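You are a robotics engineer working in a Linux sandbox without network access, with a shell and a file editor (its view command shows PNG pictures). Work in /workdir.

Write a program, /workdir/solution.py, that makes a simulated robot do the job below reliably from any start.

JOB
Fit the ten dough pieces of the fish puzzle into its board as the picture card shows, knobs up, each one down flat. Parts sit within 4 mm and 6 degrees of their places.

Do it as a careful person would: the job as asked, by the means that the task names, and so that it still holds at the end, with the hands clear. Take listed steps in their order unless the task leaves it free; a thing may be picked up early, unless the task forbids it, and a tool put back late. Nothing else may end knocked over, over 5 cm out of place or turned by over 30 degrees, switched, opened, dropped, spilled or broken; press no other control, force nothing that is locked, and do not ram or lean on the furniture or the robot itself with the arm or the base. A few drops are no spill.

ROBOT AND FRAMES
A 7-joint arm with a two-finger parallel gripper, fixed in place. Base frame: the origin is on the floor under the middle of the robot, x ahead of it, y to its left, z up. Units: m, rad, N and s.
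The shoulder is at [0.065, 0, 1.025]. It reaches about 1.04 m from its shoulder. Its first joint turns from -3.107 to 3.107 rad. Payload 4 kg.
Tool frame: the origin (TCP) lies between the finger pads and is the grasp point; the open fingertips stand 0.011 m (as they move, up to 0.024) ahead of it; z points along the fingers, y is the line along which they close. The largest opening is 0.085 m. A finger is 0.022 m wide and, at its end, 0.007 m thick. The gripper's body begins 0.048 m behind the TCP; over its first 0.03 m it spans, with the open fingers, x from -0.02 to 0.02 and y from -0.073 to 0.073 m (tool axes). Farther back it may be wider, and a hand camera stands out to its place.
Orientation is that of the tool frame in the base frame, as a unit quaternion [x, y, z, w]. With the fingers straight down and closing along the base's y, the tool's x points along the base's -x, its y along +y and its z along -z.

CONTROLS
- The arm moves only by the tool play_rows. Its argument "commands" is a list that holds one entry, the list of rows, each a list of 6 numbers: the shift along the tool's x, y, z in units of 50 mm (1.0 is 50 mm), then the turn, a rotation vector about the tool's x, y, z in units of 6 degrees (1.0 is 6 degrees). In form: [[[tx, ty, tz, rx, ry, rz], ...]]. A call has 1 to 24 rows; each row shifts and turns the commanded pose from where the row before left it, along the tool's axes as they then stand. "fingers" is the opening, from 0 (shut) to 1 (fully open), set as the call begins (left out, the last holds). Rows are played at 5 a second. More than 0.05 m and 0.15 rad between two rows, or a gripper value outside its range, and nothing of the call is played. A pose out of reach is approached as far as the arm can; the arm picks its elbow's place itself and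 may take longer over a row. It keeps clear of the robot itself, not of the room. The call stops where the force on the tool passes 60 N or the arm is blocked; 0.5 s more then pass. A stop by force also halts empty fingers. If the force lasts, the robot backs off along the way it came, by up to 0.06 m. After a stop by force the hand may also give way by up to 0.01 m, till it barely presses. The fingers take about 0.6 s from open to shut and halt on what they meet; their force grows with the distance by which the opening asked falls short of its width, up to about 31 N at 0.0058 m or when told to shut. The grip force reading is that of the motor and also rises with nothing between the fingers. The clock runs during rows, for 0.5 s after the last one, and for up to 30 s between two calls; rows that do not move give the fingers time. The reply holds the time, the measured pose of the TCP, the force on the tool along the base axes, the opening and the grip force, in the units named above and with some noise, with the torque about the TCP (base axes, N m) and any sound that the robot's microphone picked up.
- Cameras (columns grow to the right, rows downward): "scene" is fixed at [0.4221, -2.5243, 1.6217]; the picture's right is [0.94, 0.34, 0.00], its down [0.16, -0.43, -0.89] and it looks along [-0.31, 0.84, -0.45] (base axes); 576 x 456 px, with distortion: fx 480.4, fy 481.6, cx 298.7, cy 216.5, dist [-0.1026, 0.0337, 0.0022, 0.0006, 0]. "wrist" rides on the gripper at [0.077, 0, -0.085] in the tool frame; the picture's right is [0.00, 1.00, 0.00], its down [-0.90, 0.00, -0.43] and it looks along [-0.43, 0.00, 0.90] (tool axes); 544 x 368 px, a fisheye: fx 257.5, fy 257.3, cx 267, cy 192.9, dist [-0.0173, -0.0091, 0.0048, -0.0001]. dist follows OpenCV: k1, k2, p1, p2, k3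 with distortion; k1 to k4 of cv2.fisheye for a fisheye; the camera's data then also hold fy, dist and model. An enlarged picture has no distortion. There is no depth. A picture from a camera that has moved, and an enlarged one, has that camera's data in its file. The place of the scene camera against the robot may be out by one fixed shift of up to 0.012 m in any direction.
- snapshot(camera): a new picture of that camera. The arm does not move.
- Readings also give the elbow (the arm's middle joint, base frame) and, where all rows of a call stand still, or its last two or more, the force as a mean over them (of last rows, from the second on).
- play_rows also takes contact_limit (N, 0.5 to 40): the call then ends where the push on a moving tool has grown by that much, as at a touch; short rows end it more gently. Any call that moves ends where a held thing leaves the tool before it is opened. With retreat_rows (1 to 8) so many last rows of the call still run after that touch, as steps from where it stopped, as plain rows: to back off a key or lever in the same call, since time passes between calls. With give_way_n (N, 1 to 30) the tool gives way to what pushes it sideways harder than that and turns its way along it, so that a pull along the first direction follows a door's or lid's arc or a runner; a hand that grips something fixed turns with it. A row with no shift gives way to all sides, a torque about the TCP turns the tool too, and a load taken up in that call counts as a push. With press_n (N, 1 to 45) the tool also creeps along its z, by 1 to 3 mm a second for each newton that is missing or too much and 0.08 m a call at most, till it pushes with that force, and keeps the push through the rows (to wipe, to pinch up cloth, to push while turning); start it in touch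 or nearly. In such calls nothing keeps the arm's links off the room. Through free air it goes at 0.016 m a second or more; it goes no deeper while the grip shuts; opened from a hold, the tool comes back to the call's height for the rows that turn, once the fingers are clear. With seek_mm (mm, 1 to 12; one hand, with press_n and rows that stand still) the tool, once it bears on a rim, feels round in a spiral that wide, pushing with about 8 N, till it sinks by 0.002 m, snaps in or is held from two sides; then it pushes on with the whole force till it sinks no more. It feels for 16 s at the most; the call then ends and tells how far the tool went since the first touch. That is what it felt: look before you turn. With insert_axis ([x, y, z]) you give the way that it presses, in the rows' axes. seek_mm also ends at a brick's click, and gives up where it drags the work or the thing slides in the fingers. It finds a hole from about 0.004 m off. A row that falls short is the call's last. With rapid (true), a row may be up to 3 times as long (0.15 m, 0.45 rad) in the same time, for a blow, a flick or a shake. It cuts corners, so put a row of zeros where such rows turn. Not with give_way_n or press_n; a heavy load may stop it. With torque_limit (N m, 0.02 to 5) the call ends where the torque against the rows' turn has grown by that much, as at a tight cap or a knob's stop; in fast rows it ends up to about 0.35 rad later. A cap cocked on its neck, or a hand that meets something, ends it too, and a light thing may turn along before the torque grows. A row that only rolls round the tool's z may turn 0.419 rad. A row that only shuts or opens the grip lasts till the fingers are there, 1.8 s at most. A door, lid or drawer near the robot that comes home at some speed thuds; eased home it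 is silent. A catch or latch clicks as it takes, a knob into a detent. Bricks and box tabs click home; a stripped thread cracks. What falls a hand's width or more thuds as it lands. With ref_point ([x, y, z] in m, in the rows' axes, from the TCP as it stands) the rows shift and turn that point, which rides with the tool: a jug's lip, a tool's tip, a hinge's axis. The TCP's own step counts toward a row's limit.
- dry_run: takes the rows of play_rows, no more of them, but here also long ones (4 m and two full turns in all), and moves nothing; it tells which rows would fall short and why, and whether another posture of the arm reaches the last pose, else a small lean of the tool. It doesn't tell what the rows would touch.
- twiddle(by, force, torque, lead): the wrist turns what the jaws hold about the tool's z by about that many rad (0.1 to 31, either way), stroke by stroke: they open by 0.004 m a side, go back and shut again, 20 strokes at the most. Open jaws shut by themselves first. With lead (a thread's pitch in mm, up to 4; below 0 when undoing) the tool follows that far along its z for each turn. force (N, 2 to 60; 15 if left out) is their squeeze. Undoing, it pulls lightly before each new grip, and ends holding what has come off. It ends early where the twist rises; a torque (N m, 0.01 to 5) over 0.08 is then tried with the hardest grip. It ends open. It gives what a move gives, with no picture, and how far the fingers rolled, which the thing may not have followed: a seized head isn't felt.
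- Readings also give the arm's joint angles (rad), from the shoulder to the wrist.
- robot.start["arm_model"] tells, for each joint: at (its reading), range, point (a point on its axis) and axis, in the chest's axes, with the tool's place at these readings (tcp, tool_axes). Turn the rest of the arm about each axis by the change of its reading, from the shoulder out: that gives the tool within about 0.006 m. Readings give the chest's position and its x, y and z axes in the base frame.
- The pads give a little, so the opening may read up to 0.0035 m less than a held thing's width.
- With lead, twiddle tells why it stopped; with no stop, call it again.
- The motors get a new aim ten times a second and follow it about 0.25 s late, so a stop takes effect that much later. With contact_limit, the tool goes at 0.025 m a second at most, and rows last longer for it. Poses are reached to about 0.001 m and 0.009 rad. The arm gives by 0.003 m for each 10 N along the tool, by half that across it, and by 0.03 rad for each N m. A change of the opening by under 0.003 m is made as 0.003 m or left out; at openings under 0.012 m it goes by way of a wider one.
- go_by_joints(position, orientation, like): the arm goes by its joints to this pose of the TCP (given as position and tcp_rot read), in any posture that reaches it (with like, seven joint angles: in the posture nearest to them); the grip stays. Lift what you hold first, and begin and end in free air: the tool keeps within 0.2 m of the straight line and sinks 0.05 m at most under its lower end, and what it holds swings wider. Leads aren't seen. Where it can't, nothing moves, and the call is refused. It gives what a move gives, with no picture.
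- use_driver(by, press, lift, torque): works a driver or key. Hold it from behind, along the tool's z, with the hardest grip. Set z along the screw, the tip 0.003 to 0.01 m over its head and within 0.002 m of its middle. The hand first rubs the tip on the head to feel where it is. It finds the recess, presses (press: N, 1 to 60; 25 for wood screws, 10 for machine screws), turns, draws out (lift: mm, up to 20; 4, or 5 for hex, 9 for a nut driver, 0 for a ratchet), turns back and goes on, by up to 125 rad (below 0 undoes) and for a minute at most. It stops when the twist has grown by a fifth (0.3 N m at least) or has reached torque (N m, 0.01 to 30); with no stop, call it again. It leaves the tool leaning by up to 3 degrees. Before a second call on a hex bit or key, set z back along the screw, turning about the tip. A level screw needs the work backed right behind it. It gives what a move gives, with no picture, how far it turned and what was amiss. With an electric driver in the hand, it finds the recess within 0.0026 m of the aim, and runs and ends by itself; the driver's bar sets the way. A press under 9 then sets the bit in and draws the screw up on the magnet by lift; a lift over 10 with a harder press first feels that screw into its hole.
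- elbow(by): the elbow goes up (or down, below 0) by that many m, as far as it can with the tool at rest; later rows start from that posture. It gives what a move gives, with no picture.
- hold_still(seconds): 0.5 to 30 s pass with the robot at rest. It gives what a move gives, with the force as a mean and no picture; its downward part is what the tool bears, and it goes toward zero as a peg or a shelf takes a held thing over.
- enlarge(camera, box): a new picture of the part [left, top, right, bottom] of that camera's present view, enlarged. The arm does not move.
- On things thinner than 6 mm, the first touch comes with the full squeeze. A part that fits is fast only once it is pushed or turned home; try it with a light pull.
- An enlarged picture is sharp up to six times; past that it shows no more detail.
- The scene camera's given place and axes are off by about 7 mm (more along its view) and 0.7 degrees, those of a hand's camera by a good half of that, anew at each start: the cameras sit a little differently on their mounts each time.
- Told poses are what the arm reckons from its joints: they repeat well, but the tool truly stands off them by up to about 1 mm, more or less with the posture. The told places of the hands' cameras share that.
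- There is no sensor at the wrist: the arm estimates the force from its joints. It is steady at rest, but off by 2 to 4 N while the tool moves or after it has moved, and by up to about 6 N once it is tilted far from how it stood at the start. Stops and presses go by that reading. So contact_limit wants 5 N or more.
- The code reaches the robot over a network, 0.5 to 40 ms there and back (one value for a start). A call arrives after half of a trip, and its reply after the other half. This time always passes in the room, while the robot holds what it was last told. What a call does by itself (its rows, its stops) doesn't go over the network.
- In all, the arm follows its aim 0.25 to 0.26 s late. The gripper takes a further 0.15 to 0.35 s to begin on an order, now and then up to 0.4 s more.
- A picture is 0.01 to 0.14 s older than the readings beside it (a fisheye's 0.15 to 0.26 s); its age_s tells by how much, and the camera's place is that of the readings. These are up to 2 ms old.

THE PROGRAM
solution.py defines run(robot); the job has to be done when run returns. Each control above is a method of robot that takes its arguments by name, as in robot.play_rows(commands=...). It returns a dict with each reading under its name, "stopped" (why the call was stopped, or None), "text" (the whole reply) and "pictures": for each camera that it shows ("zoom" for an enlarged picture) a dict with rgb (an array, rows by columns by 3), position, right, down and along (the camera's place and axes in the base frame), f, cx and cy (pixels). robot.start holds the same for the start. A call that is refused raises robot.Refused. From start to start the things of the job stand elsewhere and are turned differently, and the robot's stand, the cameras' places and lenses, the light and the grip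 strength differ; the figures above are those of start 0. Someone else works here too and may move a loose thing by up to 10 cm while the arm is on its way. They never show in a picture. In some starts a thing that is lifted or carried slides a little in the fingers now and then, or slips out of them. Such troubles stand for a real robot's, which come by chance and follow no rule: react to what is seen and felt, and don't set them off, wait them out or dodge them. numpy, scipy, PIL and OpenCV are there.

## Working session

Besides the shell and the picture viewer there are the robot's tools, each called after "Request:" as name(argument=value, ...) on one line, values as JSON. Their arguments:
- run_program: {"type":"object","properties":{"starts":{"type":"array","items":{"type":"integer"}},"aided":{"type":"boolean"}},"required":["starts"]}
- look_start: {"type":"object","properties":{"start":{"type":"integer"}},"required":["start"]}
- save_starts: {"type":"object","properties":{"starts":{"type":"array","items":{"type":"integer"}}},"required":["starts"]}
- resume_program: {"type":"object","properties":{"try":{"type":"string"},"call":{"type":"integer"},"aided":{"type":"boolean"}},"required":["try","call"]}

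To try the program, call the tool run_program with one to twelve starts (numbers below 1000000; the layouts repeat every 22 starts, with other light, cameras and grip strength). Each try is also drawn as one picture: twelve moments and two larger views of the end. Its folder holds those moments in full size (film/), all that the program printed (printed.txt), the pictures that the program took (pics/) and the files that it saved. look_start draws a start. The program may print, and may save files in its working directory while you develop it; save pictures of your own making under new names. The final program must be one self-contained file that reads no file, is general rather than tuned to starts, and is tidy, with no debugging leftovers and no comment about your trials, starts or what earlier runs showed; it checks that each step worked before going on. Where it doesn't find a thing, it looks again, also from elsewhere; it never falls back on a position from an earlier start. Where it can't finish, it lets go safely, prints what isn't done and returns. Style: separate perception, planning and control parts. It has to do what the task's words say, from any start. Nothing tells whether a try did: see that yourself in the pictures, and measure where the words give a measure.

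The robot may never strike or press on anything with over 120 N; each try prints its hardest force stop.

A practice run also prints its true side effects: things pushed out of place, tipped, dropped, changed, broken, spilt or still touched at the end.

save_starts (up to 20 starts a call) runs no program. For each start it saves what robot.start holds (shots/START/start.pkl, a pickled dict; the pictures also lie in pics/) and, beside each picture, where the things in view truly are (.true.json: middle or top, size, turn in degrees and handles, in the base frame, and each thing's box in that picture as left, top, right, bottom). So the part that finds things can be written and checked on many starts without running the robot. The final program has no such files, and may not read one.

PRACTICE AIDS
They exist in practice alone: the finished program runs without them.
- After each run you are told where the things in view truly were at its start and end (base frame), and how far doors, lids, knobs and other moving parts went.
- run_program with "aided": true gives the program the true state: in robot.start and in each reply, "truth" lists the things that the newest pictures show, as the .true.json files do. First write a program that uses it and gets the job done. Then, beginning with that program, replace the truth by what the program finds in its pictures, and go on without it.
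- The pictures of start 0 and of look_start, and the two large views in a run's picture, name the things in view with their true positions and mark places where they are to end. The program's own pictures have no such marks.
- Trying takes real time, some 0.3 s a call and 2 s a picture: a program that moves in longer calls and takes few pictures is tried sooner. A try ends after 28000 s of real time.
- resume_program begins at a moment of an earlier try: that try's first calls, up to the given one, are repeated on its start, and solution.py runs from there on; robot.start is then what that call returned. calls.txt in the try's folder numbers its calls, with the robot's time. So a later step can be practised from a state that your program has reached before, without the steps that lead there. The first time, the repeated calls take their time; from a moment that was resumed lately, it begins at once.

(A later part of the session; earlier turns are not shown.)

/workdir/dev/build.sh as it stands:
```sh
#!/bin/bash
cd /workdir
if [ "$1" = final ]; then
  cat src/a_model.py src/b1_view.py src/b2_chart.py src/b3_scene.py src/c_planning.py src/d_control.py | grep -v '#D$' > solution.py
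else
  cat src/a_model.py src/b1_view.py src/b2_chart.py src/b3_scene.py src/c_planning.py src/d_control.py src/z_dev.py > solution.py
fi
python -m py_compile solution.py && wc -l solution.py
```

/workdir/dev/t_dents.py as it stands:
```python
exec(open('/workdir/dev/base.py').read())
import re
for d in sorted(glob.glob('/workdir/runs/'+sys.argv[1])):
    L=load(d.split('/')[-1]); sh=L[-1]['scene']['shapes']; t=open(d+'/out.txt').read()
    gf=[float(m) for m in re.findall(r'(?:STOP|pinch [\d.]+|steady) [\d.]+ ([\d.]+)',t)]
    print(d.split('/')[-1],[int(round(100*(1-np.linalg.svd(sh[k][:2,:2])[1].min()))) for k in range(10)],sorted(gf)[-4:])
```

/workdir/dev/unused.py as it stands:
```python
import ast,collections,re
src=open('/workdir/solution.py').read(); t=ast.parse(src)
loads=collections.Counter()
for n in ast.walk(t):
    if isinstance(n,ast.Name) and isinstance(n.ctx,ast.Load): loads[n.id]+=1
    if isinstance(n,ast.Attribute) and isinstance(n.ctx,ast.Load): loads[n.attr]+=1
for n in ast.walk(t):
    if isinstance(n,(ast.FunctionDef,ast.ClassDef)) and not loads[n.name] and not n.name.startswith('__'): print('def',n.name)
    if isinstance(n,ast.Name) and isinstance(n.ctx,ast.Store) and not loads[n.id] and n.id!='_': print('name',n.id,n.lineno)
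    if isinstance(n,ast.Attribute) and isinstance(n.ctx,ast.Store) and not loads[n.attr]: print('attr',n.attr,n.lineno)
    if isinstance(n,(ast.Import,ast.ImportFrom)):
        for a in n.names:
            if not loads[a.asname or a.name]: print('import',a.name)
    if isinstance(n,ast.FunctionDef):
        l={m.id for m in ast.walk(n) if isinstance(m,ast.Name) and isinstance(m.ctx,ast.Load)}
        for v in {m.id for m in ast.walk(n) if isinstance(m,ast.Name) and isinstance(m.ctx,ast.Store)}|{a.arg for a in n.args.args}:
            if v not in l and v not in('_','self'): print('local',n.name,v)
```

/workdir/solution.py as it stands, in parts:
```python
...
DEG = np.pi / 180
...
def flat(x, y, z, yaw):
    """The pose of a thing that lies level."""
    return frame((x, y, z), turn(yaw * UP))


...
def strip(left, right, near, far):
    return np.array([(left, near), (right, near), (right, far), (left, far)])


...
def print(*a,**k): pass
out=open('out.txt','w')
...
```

Request:
run_program(starts=[38,49,97,1006], aided=true)

```text
start 38: the program ran to its end; ended at 1180 s after 1034 calls; force stops 0; side effects: none; picture: runs/090_start38/film.png
truly, at the start (base frame, m): puzzle board middle [0.477, 0.336, 0.738], turned -45.0 degrees; puzzle piece middle [0.658, 0.16, 0.747], turned 162.0 degrees; puzzle piece middle [0.314, 0.149, 0.747], turned 138.0 degrees; puzzle piece middle [0.562, 0.08, 0.747], turned -21.0 degrees; puzzle piece middle [0.292, 0.258, 0.747], turned 93.0 degrees; puzzle piece middle [0.441, 0.099, 0.747], turned 69.0 degrees; puzzle piece middle [0.272, 0.493, 0.747], turned -102.0 degrees; puzzle piece middle [0.738, 0.304, 0.747], turned -90.0 degrees; puzzle piece middle [0.192, 0.327, 0.747], turned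 31.0 degrees; puzzle piece middle [0.542, -0.022, 0.747], turned -60.0 degrees; puzzle piece middle [0.105, 0.427, 0.747], turned -54.0 degrees
truly, at the end (base frame, m): puzzle board middle [0.477, 0.336, 0.738], turned -45.0 degrees; puzzle piece middle [0.659, 0.161, 0.747], turned 163.0 degrees; puzzle piece middle [0.314, 0.149, 0.747], turned 138.0 degrees; puzzle piece middle [0.56, 0.079, 0.747], turned -21.0 degrees; puzzle piece middle [0.292, 0.258, 0.747], turned 93.0 degrees; puzzle piece middle [0.441, 0.099, 0.747], turned 70.0 degrees; puzzle piece middle [0.274, 0.493, 0.747], turned -103.0 degrees; puzzle piece middle [0.739, 0.304, 0.747], turned -89.0 degrees; puzzle piece middle [0.192, 0.327, 0.747], turned 32.0 degrees; puzzle piece middle [0.542, -0.022, 0.747], turned -60.0 degrees; puzzle piece middle [0.105, 0.428, 0.747], turned -54.0 degrees

start 49: the program ran to its end; ended at 1137 s after 985 calls; force stops 0; side effects: none; picture: runs/090_start49/film.png
truly, at the start (base frame, m): puzzle board middle [0.409, 0.431, 0.738], turned -39.0 degrees; puzzle piece middle [0.687, 0.291, 0.747], turned 32.0 degrees; puzzle piece middle [0.256, 0.311, 0.747], turned -154.0 degrees; puzzle piece middle [0.618, 0.132, 0.747], turned 147.0 degrees; puzzle piece middle [0.221, 0.674, 0.747], turned 41.0 degrees; puzzle piece middle [0.466, 0.073, 0.747], turned -111.0 degrees; puzzle piece middle [0.233, 0.548, 0.747], turned -53.0 degrees; puzzle piece middle [0.522, 0.187, 0.747], turned -25.0 degrees; puzzle piece middle [0.164, 0.42, 0.747], turned -148.0 degrees; puzzle piece middle [0.34, 0.227, 0.747], turned -60.0 degrees; picture card middle [0.621, 0.604, 0.858], turned -40.0 degrees
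truly, at the end (base frame, m): puzzle board middle [0.409, 0.431, 0.738], turned -39.0 degrees; puzzle piece middle [0.687, 0.289, 0.747], turned 31.0 degrees; puzzle piece middle [0.256, 0.311, 0.747], turned -154.0 degrees; puzzle piece middle [0.222, 0.674, 0.747], turned 44.0 degrees; puzzle piece middle [0.466, 0.072, 0.747], turned -111.0 degrees; puzzle piece middle [0.236, 0.548, 0.747], turned -54.0 degrees; puzzle piece middle [0.522, 0.186, 0.747], turned -25.0 degrees; puzzle piece middle [0.165, 0.421, 0.747], turned -147.0 degrees; puzzle piece middle [0.341, 0.228, 0.747], turned -60.0 degrees; puzzle piece middle [0.036, 0.512, 0.747], turned -43.0 degrees
truly, parts that move: mini oven door turns from 0 (shut) to 88 (open) degrees: -0 at the start, -0 to -0 on the way, -0 at the end; top drawer slides from 0 (shut) to 475 (open) mm: 0 at the start, 0 to 0 on the way, 0 at the end

start 97: the program ran to its end; ended at 1324 s after 1171 calls; force stops 0; side effects: none; picture: runs/090_start97/film.png
truly, at the start (base frame, m): puzzle board middle [0.407, 0.435, 0.738], turned -41.0 degrees; puzzle piece middle [0.655, 0.313, 0.747], turned -98.0 degrees; puzzle piece middle [0.145, 0.509, 0.747], turned -28.0 degrees; puzzle piece middle [0.467, 0.196, 0.747], turned -68.0 degrees; puzzle piece middle [0.299, 0.722, 0.747], turned -36.0 degrees; puzzle piece middle [0.34, 0.235, 0.747], turned -147.0 degrees; puzzle piece middle [0.093, 0.63, 0.747], turned 110.0 degrees; puzzle piece middle [0.48, 0.073, 0.747], turned 112.0 degrees; puzzle piece middle [0.135, 0.384, 0.747], turned -103.0 degrees; puzzle piece middle [0.559, 0.142, 0.747], turned 32.0 degrees; puzzle piece middle [0.087, 0.453, 0.747], turned 44.0 degrees
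truly, at the end (base frame, m): puzzle board middle [0.407, 0.435, 0.738], turned -41.0 degrees; puzzle piece middle [0.655, 0.315, 0.747], turned -99.0 degrees; puzzle piece middle [0.144, 0.509, 0.747], turned -28.0 degrees; puzzle piece middle [0.467, 0.196, 0.747], turned -67.0 degrees; puzzle piece middle [0.298, 0.721, 0.747], turned -37.0 degrees; puzzle piece middle [0.341, 0.235, 0.747], turned -147.0 degrees; puzzle piece middle [0.094, 0.63, 0.747], turned 110.0 degrees; puzzle piece middle [0.481, 0.074, 0.747], turned 112.0 degrees; puzzle piece middle [0.136, 0.386, 0.747], turned -102.0 degrees; puzzle piece middle [0.559, 0.142, 0.747], turned 32.0 degrees; puzzle piece middle [0.087, 0.453, 0.747], turned 42.0 degrees

start 1006: the program ran to its end; ended at 1386 s after 1227 calls; force stops 0; side effects: none; picture: runs/090_start1006/film.png
truly, at the start (base frame, m): puzzle board middle [0.477, 0.336, 0.738], turned -45.0 degrees; puzzle piece middle [0.658, 0.16, 0.747], turned 162.0 degrees; puzzle piece middle [0.314, 0.149, 0.747], turned 138.0 degrees; puzzle piece middle [0.562, 0.081, 0.747], turned -21.0 degrees; puzzle piece middle [0.292, 0.258, 0.747], turned 93.0 degrees; puzzle piece middle [0.441, 0.099, 0.747], turned 69.0 degrees; puzzle piece middle [0.272, 0.493, 0.747], turned -102.0 degrees; puzzle piece middle [0.738, 0.305, 0.747], turned -90.0 degrees; puzzle piece middle [0.192, 0.327, 0.747], turned 31.0 degrees; puzzle piece middle [0.542, -0.022, 0.747], turned -60.0 degrees; puzzle piece middle [0.105, 0.428, 0.747], turned -54.0 degrees
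truly, at the end (base frame, m): puzzle board middle [0.477, 0.336, 0.738], turned -45.0 degrees; puzzle piece middle [0.657, 0.16, 0.747], turned 162.0 degrees; puzzle piece middle [0.314, 0.149, 0.747], turned 138.0 degrees; puzzle piece middle [0.561, 0.08, 0.747], turned -20.0 degrees; puzzle piece middle [0.292, 0.259, 0.747], turned 93.0 degrees; puzzle piece middle [0.441, 0.099, 0.747], turned 69.0 degrees; puzzle piece middle [0.273, 0.494, 0.747], turned -101.0 degrees; puzzle piece middle [0.738, 0.306, 0.747], turned -88.0 degrees; puzzle piece middle [0.192, 0.328, 0.747], turned 32.0 degrees; puzzle piece middle [0.543, -0.021, 0.747], turned -60.0 degrees; puzzle piece middle [0.105, 0.428, 0.747], turned -55.0 degrees
```

```bash
cd /workdir && cp dev/final_088.py solution.py; cat > dev/t_e41.py <<'E'
import glob,sys,collections
c=collections.defaultdict(lambda:[0,0,0])
for d in sorted(glob.glob('/workdir/runs/'+sys.argv[1])):
    for l in open(d+'/out.txt'):
        w=l.split()
        if w[0]=='#': print(l[:200].strip()); continue
        dent=float(w[2])-float(w[3])>0.03; e=c[w[1]]; e[0]+=1; e[1]+=dent; e[2]+='STOP' in l
        if dent or 'STOP' in l: print(d.split('start')[1],l.strip())
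print({k:f'n {v[0]} dents {v[1]} stops {v[2]}' for k,v in sorted(c.items())})
E
python dev/t_e41.py '090*'
```

```text
1006 0 D 1.00 0.85 12.7/7.0 STOP:20.5/0.1 11.6/1.2
1006 2 D 0.99 0.98 12.4/7.0 STOP:20.8/0.0 11.9/2.5
1006 2 A 0.98 0.85 12.4/6.7 STOP:20.5/0.1 11.1/2.0
1006 5 D 1.00 0.95 12.7/6.4 STOP:12.4/4.6 11.6/3.3
1006 6 D 0.98 0.98 20.8/0.0 STOP:12.7/4.2 11.9/2.3
1006 6 A 0.99 0.97 11.9/6.0 STOP:11.6/1.9 11.9/2.5
1006 6 S 0.98 0.84 12.4/6.3 STOP:11.1/1.3
1006 7 H 1.00 0.97 12.4/6.6 11.9/2.9 11.9/2.2
1006 7 A 0.98 0.91 12.4/5.8 STOP:12.4/3.1 11.6/1.7
1006 9 A 1.00 0.97 12.4/6.0 STOP:11.9/1.6 11.9/2.3
# {'stopped in row 1: the held thing left the tool; the commanded pose is now the measured one', 'stopped in row 5: the held thing left the tool; the commanded pose is now the measured one', 'stopped
38 0 A 1.00 0.95 11.6/4.7 STOP:12.4/6.5 11.6/3.2
38 0 S 1.00 0.96 STOP:12.8/12.8 11.6/3.0
38 0 D 0.95 0.95 STOP:12.4/4.6 11.6/2.5 11.6/1.9
38 2 H 1.00 0.96 STOP:12.8/4.5 11.6/3.5 11.6/3.5
38 4 H 1.00 0.90 STOP:13.2/6.7 11.6/1.1 11.6/1.0
38 5 S 1.00 0.83 12.0/8.8 STOP:11.6/0.5
38 6 H 1.00 0.78 12.4/10.8 14.8/0.1 STOP:10.8/0.0
38 8 H 1.00 0.94 11.2/2.3 11.6/2.7 11.6/2.3
38 9 S 1.00 0.93 12.0/8.1 11.2/3.3
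# {'stopped in row 1: the held thing left the tool; the commanded pose is now the measured one', 'stopped in row 4: the held thing left the tool; the commanded pose is now the measured one'}
49 0 D 1.00 0.92 12.4/6.6 STOP:12.4/3.4 STOP:16.0/3.0
49 1 A 1.00 0.85 12.8/6.5 STOP:11.5/0.1 11.1/1.2
49 3 D 1.00 0.87 12.4/6.7 STOP:12.4/4.8 10.5/26.0
49 4 A 1.00 0.83 12.8/7.3 STOP:12.0/9.8 STOP:16.0/2.3
49 7 H 1.00 0.96 11.1/14.5 12.0/2.5 12.0/2.2
49 7 D 0.96 0.95 12.0/4.6 STOP:12.4/4.9 11.5/2.4
49 9 A 1.00 0.88 12.4/5.9 STOP:20.8/0.1 11.1/1.1
# {'stopped in row 8: the held thing left the tool; the commanded pose is now the measured one', 'stopped in row 5: the held thing left the tool; the commanded pose is now the measured one', 'stopped
97 0 A 1.00 1.00 13.3/7.8 STOP:12.9/2.7 12.2/2.8
97 1 D 1.00 0.96 12.9/4.8 12.2/1.6 12.2/1.9
97 2 D 0.99 0.97 12.5/4.4 STOP:12.2/0.2 12.2/2.8
97 4 D 1.00 1.00 12.9/5.2 STOP:12.2/1.3 12.5/2.7
97 5 D 1.00 1.00 13.3/5.6 STOP:13.3/0.0 12.2/3.3
97 7 D 1.00 1.00 12.9/5.4 STOP:12.9/2.2 12.5/1.7
97 8 H 1.00 0.84 12.5/6.9 11.0/0.8 STOP:11.0/0.2
97 9 H 1.00 0.83 12.2/11.6 17.5/0.1 STOP:19.4/2.3
# {'stopped in row 6: the held thing left the tool; the commanded pose is now the measured one', 'stopped in row 1: the held thing left the tool; the commanded pose is now the measured one', 'stopped
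{'A': 'n 43 dents 7 stops 9', 'D': 'n 40 dents 5 stops 12', 'H': 'n 41 dents 8 stops 5', 'S': 'n 42 dents 4 stops 3'}
```

```bash
cd /workdir && dev/build.sh
```

```text
2057 solution.py
```

Request:
run_program(starts=[124,125,126,127,128,129,130,131,132,133,134,135])

```text
start 124: the program ran to its end; ended at 597 s after 569 calls; force stops 0; side effects: none; picture: runs/091_start124/film.png
truly, at the start (base frame, m): puzzle board middle [0.426, 0.437, 0.738], turned -44.0 degrees; puzzle piece middle [0.613, 0.317, 0.747], turned -58.0 degrees; puzzle piece middle [0.186, 0.349, 0.747], turned -162.0 degrees; puzzle piece middle [0.419, 0.145, 0.747], turned -110.0 degrees; puzzle piece middle [0.317, 0.67, 0.747], turned -71.0 degrees; puzzle piece middle [0.314, 0.27, 0.747], turned 62.0 degrees; puzzle piece middle [0.143, 0.492, 0.747], turned -107.0 degrees; puzzle piece middle [0.645, 0.196, 0.747], turned -91.0 degrees; puzzle piece middle [0.06, 0.436, 0.747], turned 87.0 degrees; puzzle piece middle [0.543, 0.133, 0.747], turned 125.0 degrees; puzzle piece middle [0.158, 0.649, 0.747], turned 32.0 degrees; picture card middle [0.647, 0.556, 0.858], turned -43.0 degrees
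truly, at the end (base frame, m): puzzle board middle [0.426, 0.437, 0.738], turned -44.0 degrees; puzzle piece middle [0.359, 0.503, 0.755], turned -45.0 degrees; puzzle piece middle [0.416, 0.488, 0.755], turned -44.0 degrees; puzzle piece middle [0.379, 0.448, 0.755], turned -44.0 degrees; puzzle piece middle [0.451, 0.452, 0.755], turned -44.0 degrees; puzzle piece middle [0.413, 0.414, 0.755], turned -44.0 degrees; puzzle piece middle [0.463, 0.403, 0.755], turned -45.0 degrees; puzzle piece middle [0.515, 0.386, 0.755], turned -45.0 degrees; puzzle piece middle [0.475, 0.349, 0.755], turned -44.0 degrees; puzzle piece middle [0.486, 0.479, 0.755], turned -45.0 degrees; puzzle piece middle [0.383, 0.382, 0.755], turned -44.0 degrees; picture card middle [0.647, 0.556, 0.858], turned -43.0 degrees
The purple upper tail: a move was cut short (stopped in row 10: the held thing left the tool; the commanded pose is now the measured one).
The red belly fin: it is not where it was.
The blue top fin: it has slid in the fingers.
All ten pieces are down flat in their places.
calls 569 pics 108 real 368 attempts [1, 1, 1, 1, 1, 1, 2, 1, 2, 2]
worst offset [1.03 0.97]

start 125: the program ran to its end; ended at 473 s after 455 calls; force stops 0; side effects: none; picture: runs/091_start125/film.png
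truly, at the start (base frame, m): puzzle board middle [0.547, 0.476, 0.738], turned -48.0 degrees; puzzle piece middle [0.752, 0.319, 0.747], turned -126.0 degrees; puzzle piece middle [0.358, 0.381, 0.747], turned 99.0 degrees; puzzle piece middle [0.467, 0.242, 0.747], turned 141.0 degrees; puzzle piece middle [0.336, 0.612, 0.747], turned 92.0 degrees; puzzle piece middle [0.618, 0.217, 0.747], turned -18.0 degrees; puzzle piece middle [0.148, 0.459, 0.747], turned 40.0 degrees; puzzle piece middle [0.737, 0.187, 0.747], turned -15.0 degrees; puzzle piece middle [0.257, 0.532, 0.747], turned 23.0 degrees; puzzle piece middle [0.611, 0.081, 0.747], turned 17.0 degrees; puzzle piece middle [0.185, 0.656, 0.747], turned -78.0 degrees
truly, at the end (base frame, m): puzzle board middle [0.547, 0.476, 0.738], turned -48.0 degrees; puzzle piece middle [0.485, 0.546, 0.755], turned -48.0 degrees; puzzle piece middle [0.541, 0.528, 0.755], turned -48.0 degrees; puzzle piece middle [0.5, 0.491, 0.755], turned -48.0 degrees; puzzle piece middle [0.573, 0.49, 0.755], turned -48.0 degrees; puzzle piece middle [0.533, 0.455, 0.755], turned -47.0 degrees; puzzle piece middle [0.582, 0.44, 0.755], turned -48.0 degrees; puzzle piece middle [0.633, 0.42, 0.755], turned -48.0 degrees; puzzle piece middle [0.59, 0.385, 0.755], turned -48.0 degrees; puzzle piece middle [0.61, 0.513, 0.755], turned -50.0 degrees; puzzle piece middle [0.501, 0.425, 0.755], turned -47.0 degrees; picture card middle [0.668, 0.69, 0.858], turned -46.0 degrees
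truly, parts that move: mini oven door turns from 0 (shut) to 88 (open) degrees: -0 at the start, -0 to -0 on the way, -0 at the end; top drawer slides from 0 (shut) to 475 (open) mm: 0 at the start, 0 to 0 on the way, 0 at the end; second drawer slides from 0 (shut) to 475 (open) mm: 0 at the start, 0 to 0 on the way, 0 at the end
The yellow head: it is not where it was.
All ten pieces are down flat in their places.
calls 455 pics 94 real 307 attempts [2, 1, 1, 1, 1, 1, 1, 1, 1, 1]
worst offset [0.99 1.12]

start 126: the program ran to its end; ended at 551 s after 543 calls; force stops 0; side effects: none; picture: runs/091_start126/film.png
truly, at the start (base frame, m): puzzle board middle [0.477, 0.336, 0.738], turned -45.0 degrees; puzzle piece middle [0.658, 0.16, 0.747], turned 162.0 degrees; puzzle piece middle [0.314, 0.149, 0.747], turned 138.0 degrees; puzzle piece middle [0.562, 0.081, 0.747], turned -21.0 degrees; puzzle piece middle [0.292, 0.258, 0.747], turned 93.0 degrees; puzzle piece middle [0.441, 0.099, 0.747], turned 69.0 degrees; puzzle piece middle [0.272, 0.493, 0.747], turned -102.0 degrees; puzzle piece middle [0.738, 0.305, 0.747], turned -90.0 degrees; puzzle piece middle [0.192, 0.327, 0.747], turned 31.0 degrees; puzzle piece middle [0.542, -0.022, 0.747], turned -60.0 degrees; puzzle piece middle [0.105, 0.428, 0.747], turned -54.0 degrees
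truly, at the end (base frame, m): puzzle board middle [0.477, 0.336, 0.738], turned -45.0 degrees; puzzle piece middle [0.412, 0.403, 0.755], turned -45.0 degrees; puzzle piece middle [0.468, 0.388, 0.755], turned -45.0 degrees; puzzle piece middle [0.429, 0.348, 0.755], turned -46.0 degrees; puzzle piece middle [0.503, 0.352, 0.755], turned -45.0 degrees; puzzle piece middle [0.465, 0.314, 0.755], turned -46.0 degrees; puzzle piece middle [0.514, 0.302, 0.755], turned -45.0 degrees; puzzle piece middle [0.566, 0.285, 0.755], turned -45.0 degrees; puzzle piece middle [0.526, 0.249, 0.755], turned -45.0 degrees; puzzle piece middle [0.538, 0.378, 0.755], turned -45.0 degrees; puzzle piece middle [0.434, 0.282, 0.755], turned -45.0 degrees; picture card middle [0.618, 0.568, 0.858], turned -47.0 degrees
The green rear: it is not where it was.
All ten pieces are down flat in their places.
calls 543 pics 114 real 363 attempts [1, 1, 1, 1, 1, 2, 1, 1, 1, 1]
worst offset [1.45 1.  ]

start 127: the program ran to its end; ended at 564 s after 535 calls; force stops 0; side effects: none; picture: runs/091_start127/film.png
truly, at the start (base frame, m): puzzle board middle [0.477, 0.44, 0.738], turned -40.0 degrees; puzzle piece middle [0.754, 0.37, 0.747], turned 18.0 degrees; puzzle piece middle [0.232, 0.418, 0.747], turned -146.0 degrees; puzzle piece middle [0.537, 0.093, 0.747], turned 141.0 degrees; puzzle piece middle [0.241, 0.756, 0.747], turned 156.0 degrees; puzzle piece middle [0.302, 0.276, 0.747], turned 90.0 degrees; puzzle piece middle [0.328, 0.629, 0.747], turned 102.0 degrees; puzzle piece middle [0.414, 0.236, 0.747], turned 144.0 degrees; puzzle piece middle [0.095, 0.543, 0.747], turned 125.0 degrees; puzzle piece middle [0.478, 0.183, 0.747], turned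 -73.0 degrees; puzzle piece middle [0.232, 0.531, 0.747], turned -60.0 degrees
truly, at the end (base frame, m): puzzle board middle [0.477, 0.44, 0.738], turned -40.0 degrees; puzzle piece middle [0.405, 0.501, 0.755], turned -39.0 degrees; puzzle piece middle [0.462, 0.491, 0.755], turned -39.0 degrees; puzzle piece middle [0.428, 0.448, 0.755], turned -39.0 degrees; puzzle piece middle [0.5, 0.459, 0.755], turned -39.0 degrees; puzzle piece middle [0.466, 0.417, 0.755], turned -38.0 degrees; puzzle piece middle [0.517, 0.41, 0.755], turned -40.0 degrees; puzzle piece middle [0.569, 0.397, 0.755], turned -41.0 degrees; puzzle piece middle [0.533, 0.357, 0.755], turned -39.0 degrees; puzzle piece middle [0.533, 0.487, 0.755], turned -39.0 degrees; puzzle piece middle [0.439, 0.383, 0.755], turned -39.0 degrees; picture card middle [0.653, 0.637, 0.858], turned -39.0 degrees
The purple upper tail: it is not seen in the fingers.
All ten pieces are down flat in their places.
calls 535 pics 106 real 361 attempts [1, 1, 1, 1, 1, 1, 2, 1, 1, 1]
worst offset [2.04 1.48]

start 128: the program ran to its end; ended at 515 s after 501 calls; force stops 0; side effects: none; picture: runs/091_start128/film.png
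truly, at the start (base frame, m): puzzle board middle [0.519, 0.375, 0.738], turned -44.0 degrees; puzzle piece middle [0.694, 0.232, 0.747], turned -13.0 degrees; puzzle piece middle [0.286, 0.304, 0.747], turned 31.0 degrees; puzzle piece middle [0.439, 0.197, 0.747], turned -30.0 degrees; puzzle piece middle [0.329, 0.515, 0.747], turned -15.0 degrees; puzzle piece middle [0.615, 0.02, 0.747], turned -167.0 degrees; puzzle piece middle [0.257, 0.411, 0.747], turned -17.0 degrees; puzzle piece middle [0.527, 0.108, 0.747], turned 149.0 degrees; puzzle piece middle [0.173, 0.491, 0.747], turned -76.0 degrees
truly, at the end (base frame, m): puzzle board middle [0.519, 0.375, 0.738], turned -44.0 degrees; puzzle piece middle [0.452, 0.44, 0.755], turned -44.0 degrees; puzzle piece middle [0.509, 0.425, 0.755], turned -44.0 degrees; puzzle piece middle [0.471, 0.386, 0.755], turned -45.0 degrees; puzzle piece middle [0.544, 0.39, 0.755], turned -45.0 degrees; puzzle piece middle [0.508, 0.352, 0.755], turned -44.0 degrees; puzzle piece middle [0.557, 0.341, 0.755], turned -45.0 degrees; puzzle piece middle [0.608, 0.324, 0.755], turned -44.0 degrees; puzzle piece middle [0.568, 0.286, 0.755], turned -45.0 degrees; puzzle piece middle [0.58, 0.416, 0.755], turned -44.0 degrees; puzzle piece middle [0.477, 0.32, 0.755], turned -45.0 degrees; picture card middle [0.771, 0.506, 0.858], turned -51.0 degrees
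truly, parts that move: top drawer slides from 0 (shut) to 475 (open) mm: 0 at the start, 0 to 0 on the way, 0 at the end; mini oven door turns from 0 (shut) to 88 (open) degrees: -0 at the start, -0 to -0 on the way, -0 at the end
The green rear: the grip is too weak.
All ten pieces are down flat in their places.
calls 501 pics 106 real 336 attempts [1, 1, 1, 1, 1, 2, 1, 1, 1, 1]
worst offset [1.47 1.3 ]

start 129: the program ran to its end; ended at 532 s after 488 calls; force stops 0; side effects: none; picture: runs/091_start129/film.png
truly, at the start (base frame, m): puzzle board middle [0.552, 0.39, 0.738], turned -44.0 degrees; puzzle piece middle [0.645, 0.128, 0.747], turned 54.0 degrees; puzzle piece middle [0.341, 0.289, 0.747], turned 145.0 degrees; puzzle piece middle [0.473, 0.134, 0.747], turned -97.0 degrees; puzzle piece middle [0.326, 0.697, 0.747], turned 162.0 degrees; puzzle piece middle [0.403, 0.2, 0.747], turned -66.0 degrees; puzzle piece middle [0.291, 0.495, 0.747], turned -59.0 degrees; puzzle piece middle [0.757, 0.192, 0.747], turned -150.0 degrees; puzzle piece middle [0.244, 0.375, 0.747], turned -141.0 degrees; puzzle piece middle [0.596, 0.036, 0.747], turned -173.0 degrees; puzzle piece middle [0.272, 0.597, 0.747], turned 162.0 degrees
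truly, at the end (base frame, m): puzzle board middle [0.552, 0.39, 0.738], turned -44.0 degrees; puzzle piece middle [0.485, 0.454, 0.755], turned -43.0 degrees; puzzle piece middle [0.542, 0.441, 0.755], turned -43.0 degrees; puzzle piece middle [0.504, 0.4, 0.755], turned -43.0 degrees; puzzle piece middle [0.576, 0.405, 0.755], turned -44.0 degrees; puzzle piece middle [0.54, 0.366, 0.755], turned -44.0 degrees; puzzle piece middle [0.59, 0.356, 0.755], turned -43.0 degrees; puzzle piece middle [0.642, 0.341, 0.755], turned -43.0 degrees; puzzle piece middle [0.602, 0.302, 0.755], turned -43.0 degrees; puzzle piece middle [0.611, 0.432, 0.755], turned -44.0 degrees; puzzle piece middle [0.51, 0.335, 0.755], turned -44.0 degrees; picture card middle [0.693, 0.608, 0.858], turned -43.0 degrees
All ten pieces are down flat in their places.
calls 488 pics 101 real 347 attempts [1, 1, 1, 1, 1, 1, 1, 1, 1, 1]
worst offset [0.94 0.97]

start 130: the program ran to its end; ended at 581 s after 550 calls; force stops 0; side effects: none; picture: runs/091_start130/film.png
truly, at the start (base frame, m): puzzle board middle [0.555, 0.39, 0.738], turned -46.0 degrees; puzzle piece middle [0.875, 0.312, 0.747], turned -165.0 degrees; puzzle piece middle [0.45, 0.58, 0.747], turned -9.0 degrees; puzzle piece middle [0.772, 0.11, 0.747], turned -38.0 degrees; puzzle piece middle [0.31, 0.613, 0.747], turned 166.0 degrees; puzzle piece middle [0.399, 0.306, 0.747], turned -47.0 degrees; puzzle piece middle [0.297, 0.456, 0.747], turned 142.0 degrees; puzzle piece middle [0.714, 0.224, 0.747], turned 61.0 degrees; puzzle piece middle [0.502, 0.184, 0.747], turned 152.0 degrees; puzzle piece middle [0.653, 0.069, 0.747], turned 76.0 degrees; puzzle piece middle [0.237, 0.51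, 0.747], turned -97.0 degrees
truly, at the end (base frame, m): puzzle board middle [0.555, 0.39, 0.738], turned -46.0 degrees; puzzle piece middle [0.49, 0.458, 0.755], turned -47.0 degrees; puzzle piece middle [0.547, 0.441, 0.755], turned -47.0 degrees; puzzle piece middle [0.507, 0.404, 0.755], turned -46.0 degrees; puzzle piece middle [0.581, 0.405, 0.755], turned -46.0 degrees; puzzle piece middle [0.542, 0.368, 0.755], turned -46.0 degrees; puzzle piece middle [0.591, 0.356, 0.755], turned -46.0 degrees; puzzle piece middle [0.643, 0.337, 0.755], turned -47.0 degrees; puzzle piece middle [0.601, 0.301, 0.755], turned -45.0 degrees; puzzle piece middle [0.616, 0.43, 0.755], turned -47.0 degrees; puzzle piece middle [0.511, 0.337, 0.755], turned -47.0 degrees; picture card middle [0.75, 0.575, 0.858], turned -39.0 degrees
The orange upper middle: the grip is too weak.
The orange upper middle: the grip is too weak.
All ten pieces are down flat in their places.
calls 550 pics 105 real 375 attempts [1, 1, 1, 3, 1, 1, 1, 1, 1, 1]
worst offset [1.02 1.31]

start 131: the program ran to its end; ended at 542 s after 503 calls; force stops 0; side effects: none; picture: runs/091_start131/film.png
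truly, at the start (base frame, m): puzzle board middle [0.494, 0.369, 0.738], turned -36.0 degrees; puzzle piece middle [0.662, 0.177, 0.747], turned 160.0 degrees; puzzle piece middle [0.302, 0.231, 0.747], turned 64.0 degrees; puzzle piece middle [0.492, 0.018, 0.747], turned -141.0 degrees; puzzle piece middle [0.209, 0.462, 0.747], turned 50.0 degrees; puzzle piece middle [0.416, 0.104, 0.747], turned 43.0 degrees; puzzle piece middle [0.325, 0.535, 0.747], turned 94.0 degrees; puzzle piece middle [0.597, 0.081, 0.747], turned 6.0 degrees; puzzle piece middle [0.212, 0.294, 0.747], turned -127.0 degrees; puzzle piece middle [0.655, 0.012, 0.747], turned -115.0 degrees; puzzle piece middle [0.116, 0.348, 0.747], turned 3.0 degrees
truly, at the end (base frame, m): puzzle board middle [0.494, 0.369, 0.738], turned -36.0 degrees; puzzle piece middle [0.419, 0.425, 0.755], turned -36.0 degrees; puzzle piece middle [0.478, 0.418, 0.755], turned -37.0 degrees; puzzle piece middle [0.445, 0.374, 0.755], turned -36.0 degrees; puzzle piece middle [0.517, 0.387, 0.755], turned -37.0 degrees; puzzle piece middle [0.485, 0.345, 0.755], turned -35.0 degrees; puzzle piece middle [0.536, 0.341, 0.755], turned -36.0 degrees; puzzle piece middle [0.59, 0.332, 0.755], turned -36.0 degrees; puzzle piece middle [0.556, 0.29, 0.755], turned -36.0 degrees; puzzle piece middle [0.548, 0.419, 0.755], turned -35.0 degrees; puzzle piece middle [0.46, 0.309, 0.755], turned -35.0 degrees; picture card middle [0.687, 0.546, 0.858], turned -42.0 degrees
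truly, parts that move: mini oven door turns from 0 (shut) to 88 (open) degrees: -0 at the start, -0 to -0 on the way, -0 at the end; top drawer slides from 0 (shut) to 475 (open) mm: 0 at the start, 0 to 0 on the way, 0 at the end
The purple upper tail: it is not where it was.
All ten pieces are down flat in their places.
calls 503 pics 101 real 336 attempts [1, 1, 1, 1, 1, 1, 2, 1, 1, 1]
worst offset [1.42 1.29]

start 132: the program ran to its end; ended at 545 s after 519 calls; force stops 0; side effects: none; picture: runs/091_start132/film.png
truly, at the start (base frame, m): puzzle board middle [0.47, 0.436, 0.738], turned -43.0 degrees; puzzle piece middle [0.701, 0.204, 0.747], turned -49.0 degrees; puzzle piece middle [0.408, 0.248, 0.747], turned -160.0 degrees; puzzle piece middle [0.459, 0.137, 0.747], turned 34.0 degrees; puzzle piece middle [0.308, 0.74, 0.747], turned 21.0 degrees; puzzle piece middle [0.532, 0.074, 0.747], turned -75.0 degrees; puzzle piece middle [0.222, 0.676, 0.747], turned 166.0 degrees; puzzle piece middle [0.56, 0.203, 0.747], turned 51.0 degrees; puzzle piece middle [0.212, 0.435, 0.747], turned 80.0 degrees; puzzle piece middle [0.629, 0.29, 0.747], turned -131.0 degrees; puzzle piece middle [0.089, 0.548, 0.747], turned 162.0 degrees
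truly, at the end (base frame, m): puzzle board middle [0.47, 0.436, 0.738], turned -43.0 degrees; puzzle piece middle [0.402, 0.5, 0.755], turned -43.0 degrees; puzzle piece middle [0.459, 0.487, 0.755], turned -43.0 degrees; puzzle piece middle [0.422, 0.446, 0.755], turned -43.0 degrees; puzzle piece middle [0.494, 0.452, 0.755], turned -43.0 degrees; puzzle piece middle [0.459, 0.413, 0.755], turned -42.0 degrees; puzzle piece middle [0.509, 0.403, 0.755], turned -42.0 degrees; puzzle piece middle [0.561, 0.388, 0.755], turned -42.0 degrees; puzzle piece middle [0.522, 0.348, 0.755], turned -43.0 degrees; puzzle piece middle [0.529, 0.478, 0.755], turned -42.0 degrees; puzzle piece middle [0.43, 0.381, 0.755], turned -43.0 degrees; picture card middle [0.612, 0.7, 0.858], turned -44.0 degrees
truly, parts that move: mini oven door turns from 0 (shut) to 88 (open) degrees: -0 at the start, -0 to -0 on the way, -0 at the end; top drawer slides from 0 (shut) to 475 (open) mm: 0 at the start, 0 to 0 on the way, 0 at the end; second drawer slides from 0 (shut) to 475 (open) mm: 0 at the start, 0 to 0 on the way, 0 at the end
The red upper front: the grip is too weak.
The green rear: a move was cut short (stopped in row 5: the held thing left the tool; the commanded pose is now the measured one).
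All ten pieces are down flat in their places.
calls 519 pics 105 real 355 attempts [1, 2, 1, 1, 1, 2, 1, 1, 1, 1]
worst offset [1.29 1.18]

start 133: the program ran to its end; ended at 576 s after 533 calls; force stops 0; side effects: none; picture: runs/091_start133/film.png
truly, at the start (base frame, m): puzzle board middle [0.439, 0.487, 0.738], turned -40.0 degrees; puzzle piece middle [0.577, 0.261, 0.747], turned 6.0 degrees; puzzle piece middle [0.248, 0.331, 0.747], turned 46.0 degrees; puzzle piece middle [0.665, 0.349, 0.747], turned 70.0 degrees; puzzle piece middle [0.43, 0.788, 0.747], turned 71.0 degrees; puzzle piece middle [0.353, 0.295, 0.747], turned 100.0 degrees; puzzle piece middle [0.184, 0.41, 0.747], turned -125.0 degrees; puzzle piece middle [0.467, 0.114, 0.747], turned -101.0 degrees; puzzle piece middle [0.155, 0.551, 0.747], turned -84.0 degrees; puzzle piece middle [0.614, 0.137, 0.747], turned -8.0 degrees; puzzle piece middle [0.105, 0.485, 0.747], turned -139.0 degrees; picture card middle [0.628, 0.641, 0.858], turned -43.0 degrees
truly, at the end (base frame, m): puzzle board middle [0.439, 0.487, 0.738], turned -40.0 degrees; puzzle piece middle [0.367, 0.547, 0.755], turned -40.0 degrees; puzzle piece middle [0.425, 0.537, 0.755], turned -39.0 degrees; puzzle piece middle [0.39, 0.495, 0.755], turned -40.0 degrees; puzzle piece middle [0.462, 0.505, 0.755], turned -40.0 degrees; puzzle piece middle [0.429, 0.464, 0.755], turned -39.0 degrees; puzzle piece middle [0.478, 0.456, 0.755], turned -40.0 degrees; puzzle piece middle [0.531, 0.443, 0.755], turned -39.0 degrees; puzzle piece middle [0.494, 0.403, 0.755], turned -41.0 degrees; puzzle piece middle [0.496, 0.533, 0.755], turned -40.0 degrees; puzzle piece middle [0.401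, 0.429, 0.755], turned -39.0 degrees; picture card middle [0.628, 0.641, 0.858], turned -43.0 degrees
truly, parts that move: mini oven door turns from 0 (shut) to 88 (open) degrees: -0 at the start, -0 to -0 on the way, -0 at the end
The orange upper middle: a move was cut short (stopped in row 5: the held thing left the tool; the commanded pose is now the measured one).
All ten pieces are down flat in their places.
calls 533 pics 108 real 372 attempts [1, 1, 1, 3, 1, 1, 1, 1, 1, 1]
worst offset [1.31 1.19]

start 134: the program ran to its end; ended at 551 s after 528 calls; force stops 0; side effects: none; picture: runs/091_start134/film.png
truly, at the start (base frame, m): puzzle board middle [0.528, 0.396, 0.738], turned -45.0 degrees; puzzle piece middle [0.875, 0.388, 0.747], turned 4.0 degrees; puzzle piece middle [0.35, 0.307, 0.747], turned 23.0 degrees; puzzle piece middle [0.617, 0.046, 0.747], turned 63.0 degrees; puzzle piece middle [0.315, 0.521, 0.747], turned -139.0 degrees; puzzle piece middle [0.654, 0.213, 0.747], turned 73.0 degrees; puzzle piece middle [0.318, 0.658, 0.747], turned -100.0 degrees; puzzle piece middle [0.495, 0.159, 0.747], turned 127.0 degrees; puzzle piece middle [0.258, 0.432, 0.747], turned 109.0 degrees; puzzle piece middle [0.788, 0.274, 0.747], turned -100.0 degrees; puzzle piece middle [0.152, 0.495, 0.747], turned -107.0 degrees
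truly, at the end (base frame, m): puzzle board middle [0.528, 0.396, 0.738], turned -45.0 degrees; puzzle piece middle [0.462, 0.464, 0.755], turned -45.0 degrees; puzzle piece middle [0.518, 0.448, 0.755], turned -44.0 degrees; puzzle piece middle [0.48, 0.409, 0.755], turned -44.0 degrees; puzzle piece middle [0.553, 0.412, 0.755], turned -45.0 degrees; puzzle piece middle [0.516, 0.375, 0.755], turned -44.0 degrees; puzzle piece middle [0.565, 0.363, 0.755], turned -45.0 degrees; puzzle piece middle [0.618, 0.345, 0.755], turned -44.0 degrees; puzzle piece middle [0.577, 0.309, 0.755], turned -44.0 degrees; puzzle piece middle [0.59, 0.437, 0.755], turned -45.0 degrees; puzzle piece middle [0.487, 0.343, 0.755], turned -45.0 degrees; picture card middle [0.723, 0.617, 0.858], turned -53.0 degrees
All ten pieces are down flat in their places.
calls 528 pics 101 real 356 attempts [2, 1, 1, 1, 1, 1, 1, 1, 1, 1]
worst offset [1.44 1.34]

start 135: the program ran to its end; ended at 497 s after 476 calls; force stops 0; side effects: none; picture: runs/091_start135/film.png
truly, at the start (base frame, m): puzzle board middle [0.448, 0.428, 0.738], turned -43.0 degrees; puzzle piece middle [0.683, 0.2, 0.747], turned 110.0 degrees; puzzle piece middle [0.205, 0.418, 0.747], turned 116.0 degrees; puzzle piece middle [0.544, 0.109, 0.747], turned -32.0 degrees; puzzle piece middle [0.219, 0.738, 0.747], turned -114.0 degrees; puzzle piece middle [0.374, 0.223, 0.747], turned 7.0 degrees; puzzle piece middle [0.182, 0.619, 0.747], turned -59.0 degrees; puzzle piece middle [0.718, 0.426, 0.747], turned -52.0 degrees; puzzle piece middle [0.25, 0.516, 0.747], turned -53.0 degrees; puzzle piece middle [0.557, 0.234, 0.747], turned 68.0 degrees; puzzle piece middle [0.112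, 0.442, 0.747], turned 22.0 degrees; picture card middle [0.557, 0.673, 0.858], turned -45.0 degrees
truly, at the end (base frame, m): puzzle board middle [0.448, 0.428, 0.738], turned -43.0 degrees; puzzle piece middle [0.381, 0.492, 0.755], turned -44.0 degrees; puzzle piece middle [0.437, 0.478, 0.755], turned -43.0 degrees; puzzle piece middle [0.399, 0.438, 0.755], turned -42.0 degrees; puzzle piece middle [0.473, 0.443, 0.755], turned -42.0 degrees; puzzle piece middle [0.437, 0.404, 0.755], turned -42.0 degrees; puzzle piece middle [0.487, 0.395, 0.755], turned -43.0 degrees; puzzle piece middle [0.539, 0.38, 0.755], turned -43.0 degrees; puzzle piece middle [0.5, 0.342, 0.755], turned -44.0 degrees; puzzle piece middle [0.507, 0.471, 0.755], turned -42.0 degrees; puzzle piece middle [0.408, 0.372, 0.755], turned -42.0 degrees; picture card middle [0.557, 0.673, 0.858], turned -45.0 degrees
truly, parts that move: mini oven door turns from 0 (shut) to 88 (open) degrees: -0 at the start, -0 to -0 on the way, -0 at the end; top drawer slides from 0 (shut) to 475 (open) mm: 0 at the start, 0 to 0 on the way, 0 at the end
The red upper front: a move was cut short (stopped in row 5: the held thing left the tool; the commanded pose is now the measured one).
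All ten pieces are down flat in their places.
calls 476 pics 103 real 325 attempts [1, 2, 1, 1, 1, 1, 1, 1, 1, 1]
worst offset [1.19 2.21]
```

```bash
cd /workdir && dev/build.sh && cat >> solution.py <<'E'

_find_table = find_table
_calls = []
def find_table(views, shoulder):
    _calls.append(len(views))
    if len(_calls) in (2, 3):
        return flat(0.66, 0.45, 0.73, -135 * DEG)
    return _find_table(views, shoulder)
E
python -m py_compile solution.py
```

```text
2057 solution.py
```

Request:
run_program(starts=[106], aided=true)

```text
start 106: the program ran to its end; ended at 676 s after 639 calls; force stops 0; side effects: none; picture: runs/092_start106/film.png
truly, at the start (base frame, m): puzzle board middle [0.519, 0.375, 0.738], turned -44.0 degrees; puzzle piece middle [0.694, 0.232, 0.747], turned -13.0 degrees; puzzle piece middle [0.286, 0.304, 0.747], turned 31.0 degrees; puzzle piece middle [0.781, 0.166, 0.747], turned 45.0 degrees; puzzle piece middle [0.397, 0.66, 0.747], turned -61.0 degrees; puzzle piece middle [0.439, 0.197, 0.747], turned -30.0 degrees; puzzle piece middle [0.329, 0.515, 0.747], turned -15.0 degrees; puzzle piece middle [0.615, 0.02, 0.747], turned -167.0 degrees; puzzle piece middle [0.257, 0.411, 0.747], turned -17.0 degrees; puzzle piece middle [0.527, 0.108, 0.747], turned 149.0 degrees; puzzle piece middle [0.173, 0.491, 0.747], turned -76.0 degrees
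truly, at the end (base frame, m): puzzle board middle [0.519, 0.375, 0.738], turned -44.0 degrees; puzzle piece middle [0.453, 0.441, 0.755], turned -44.0 degrees; puzzle piece middle [0.508, 0.426, 0.755], turned -44.0 degrees; puzzle piece middle [0.471, 0.386, 0.755], turned -45.0 degrees; puzzle piece middle [0.543, 0.39, 0.755], turned -45.0 degrees; puzzle piece middle [0.507, 0.351, 0.755], turned -45.0 degrees; puzzle piece middle [0.556, 0.341, 0.755], turned -44.0 degrees; puzzle piece middle [0.608, 0.325, 0.755], turned -45.0 degrees; puzzle piece middle [0.568, 0.287, 0.755], turned -44.0 degrees; puzzle piece middle [0.579, 0.415, 0.755], turned -45.0 degrees; puzzle piece middle [0.477, 0.32, 0.755], turned -45.0 degrees; picture card middle [0.771, 0.506, 0.858], turned -51.0 degrees
truly, parts that move: mini oven door turns from 0 (shut) to 88 (open) degrees: -0 at the start, -0 to -0 on the way, -0 at the end; top drawer slides from 0 (shut) to 475 (open) mm: 0 at the start, 0 to 0 on the way, 0 at the end
The blue top fin: it is not where it was.
All ten pieces are down flat in their places.
calls 639 pics 142 real 345 attempts [1, 1, 1, 1, 1, 1, 1, 1, 3, 1]
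worst offset [1.28 1.48]
```

```bash
cd /workdir && grep -n '   table\|^CARRY' runs/092_start106/out.txt | cut -c1-100; dev/build.sh final && grep -c '#D' solution.py; awk 'length>120' solution.py | wc -l; python dev/unused.py; grep -n -i 'open(\|imwrite\|np.save\|pickle\|truth\|trial\b.*#\|start [0-9]' solution.py; grep -n 'print(' solution.py; cp solution.py dev/final_093.py; rm -rf dev/src_ctx13; cp -r src dev/src_ctx13; python dev/t_dents.py '091*' | cut -c1-52
```

```text
8:   table [0.66 0.45] -135.0 card [0.692 0.698] -131.0
12:   table [0.66 0.45] -135.0 card [0.636 0.718] -109.0
114:CARRY green rear 0.0 16 False t 108.0
140:CARRY yellow head 0.0 16 False t 145.9
167:CARRY orange lower tail 0.6 8 False t 183.3
199:CARRY orange upper middle 0.7 16 False t 233.4
230:CARRY blue top fin 0.9 16 False t 273.0
242:CARRY pink lower middle 1.8 8 False t 297.4
298:CARRY purple upper tail 2.4 16 False t 355.2
335:CARRY red upper front 2.8 24 False t 412.4
384:CARRY blue lower front 4.0 24 False t 468.9
422:CARRY blue top fin 12.5 40 True t 518.3
437:CARRY blue top fin 0.9 16 False t 555.3
494:   table [0.559 0.438] -43.50000000000001 card [0.703 0.45 ] -51.50000000000001
497:   table [0.559 0.438] -43.50000000000001 card [0.703 0.45 ] -51.50000000000001
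500:   table [0.559 0.438] -45.00000000000002 card [0.699 0.45 ] -51.00000000000003
505:CARRY red belly fin 1.1 0 False t 627.5
1997 solution.py
0
0
1783:            print(f"The {piece.name}: {setback}.")
1914:                print(f"While recovering, {setback}.")
1953:                print(f"The {piece.name}: {setback}.")
1990:                print(f"Setback: {setback}.")
1993:        print(f"Not in place: {', '.join(left)}." if left else "All ten pieces are down flat in their places.")
091_start124 [0, 0, 0, 0, 0, 0, 3, 0, 1, 0] [6.3, 6.
091_start125 [0, 0, 1, 0, 0, 0, 0, 0, 1, 0] [5.6, 5.
091_start126 [0, 0, 1, 0, 0, 0, 0, 0, 1, 0] [5.4, 5.
091_start127 [0, 0, 1, 0, 0, 0, 2, 0, 1, 0] [6.0, 6.
091_start128 [0, 0, 0, 0, 0, 18, 0, 0, 1, 0] [6.3, 6
091_start129 [0, 0, 1, 0, 0, 0, 0, 0, 1, 0] [5.7, 5.
091_start130 [0, 0, 0, 28, 0, 0, 0, 1, 0, 0] [7.2, 7
091_start131 [0, 0, 0, 0, 0, 0, 0, 0, 1, 0] [6.7, 6.
091_start132 [0, 22, 0, 14, 0, 0, 0, 0, 1, 0] [7.2, 
091_start133 [0, 0, 0, 0, 0, 0, 0, 0, 1, 0] [6.3, 6.
091_start134 [0, 0, 0, 0, 0, 6, 0, 0, 1, 0] [6.2, 7.
091_start135 [0, 0, 1, 0, 0, 0, 0, 0, 0, 0] [6.5, 6.
```

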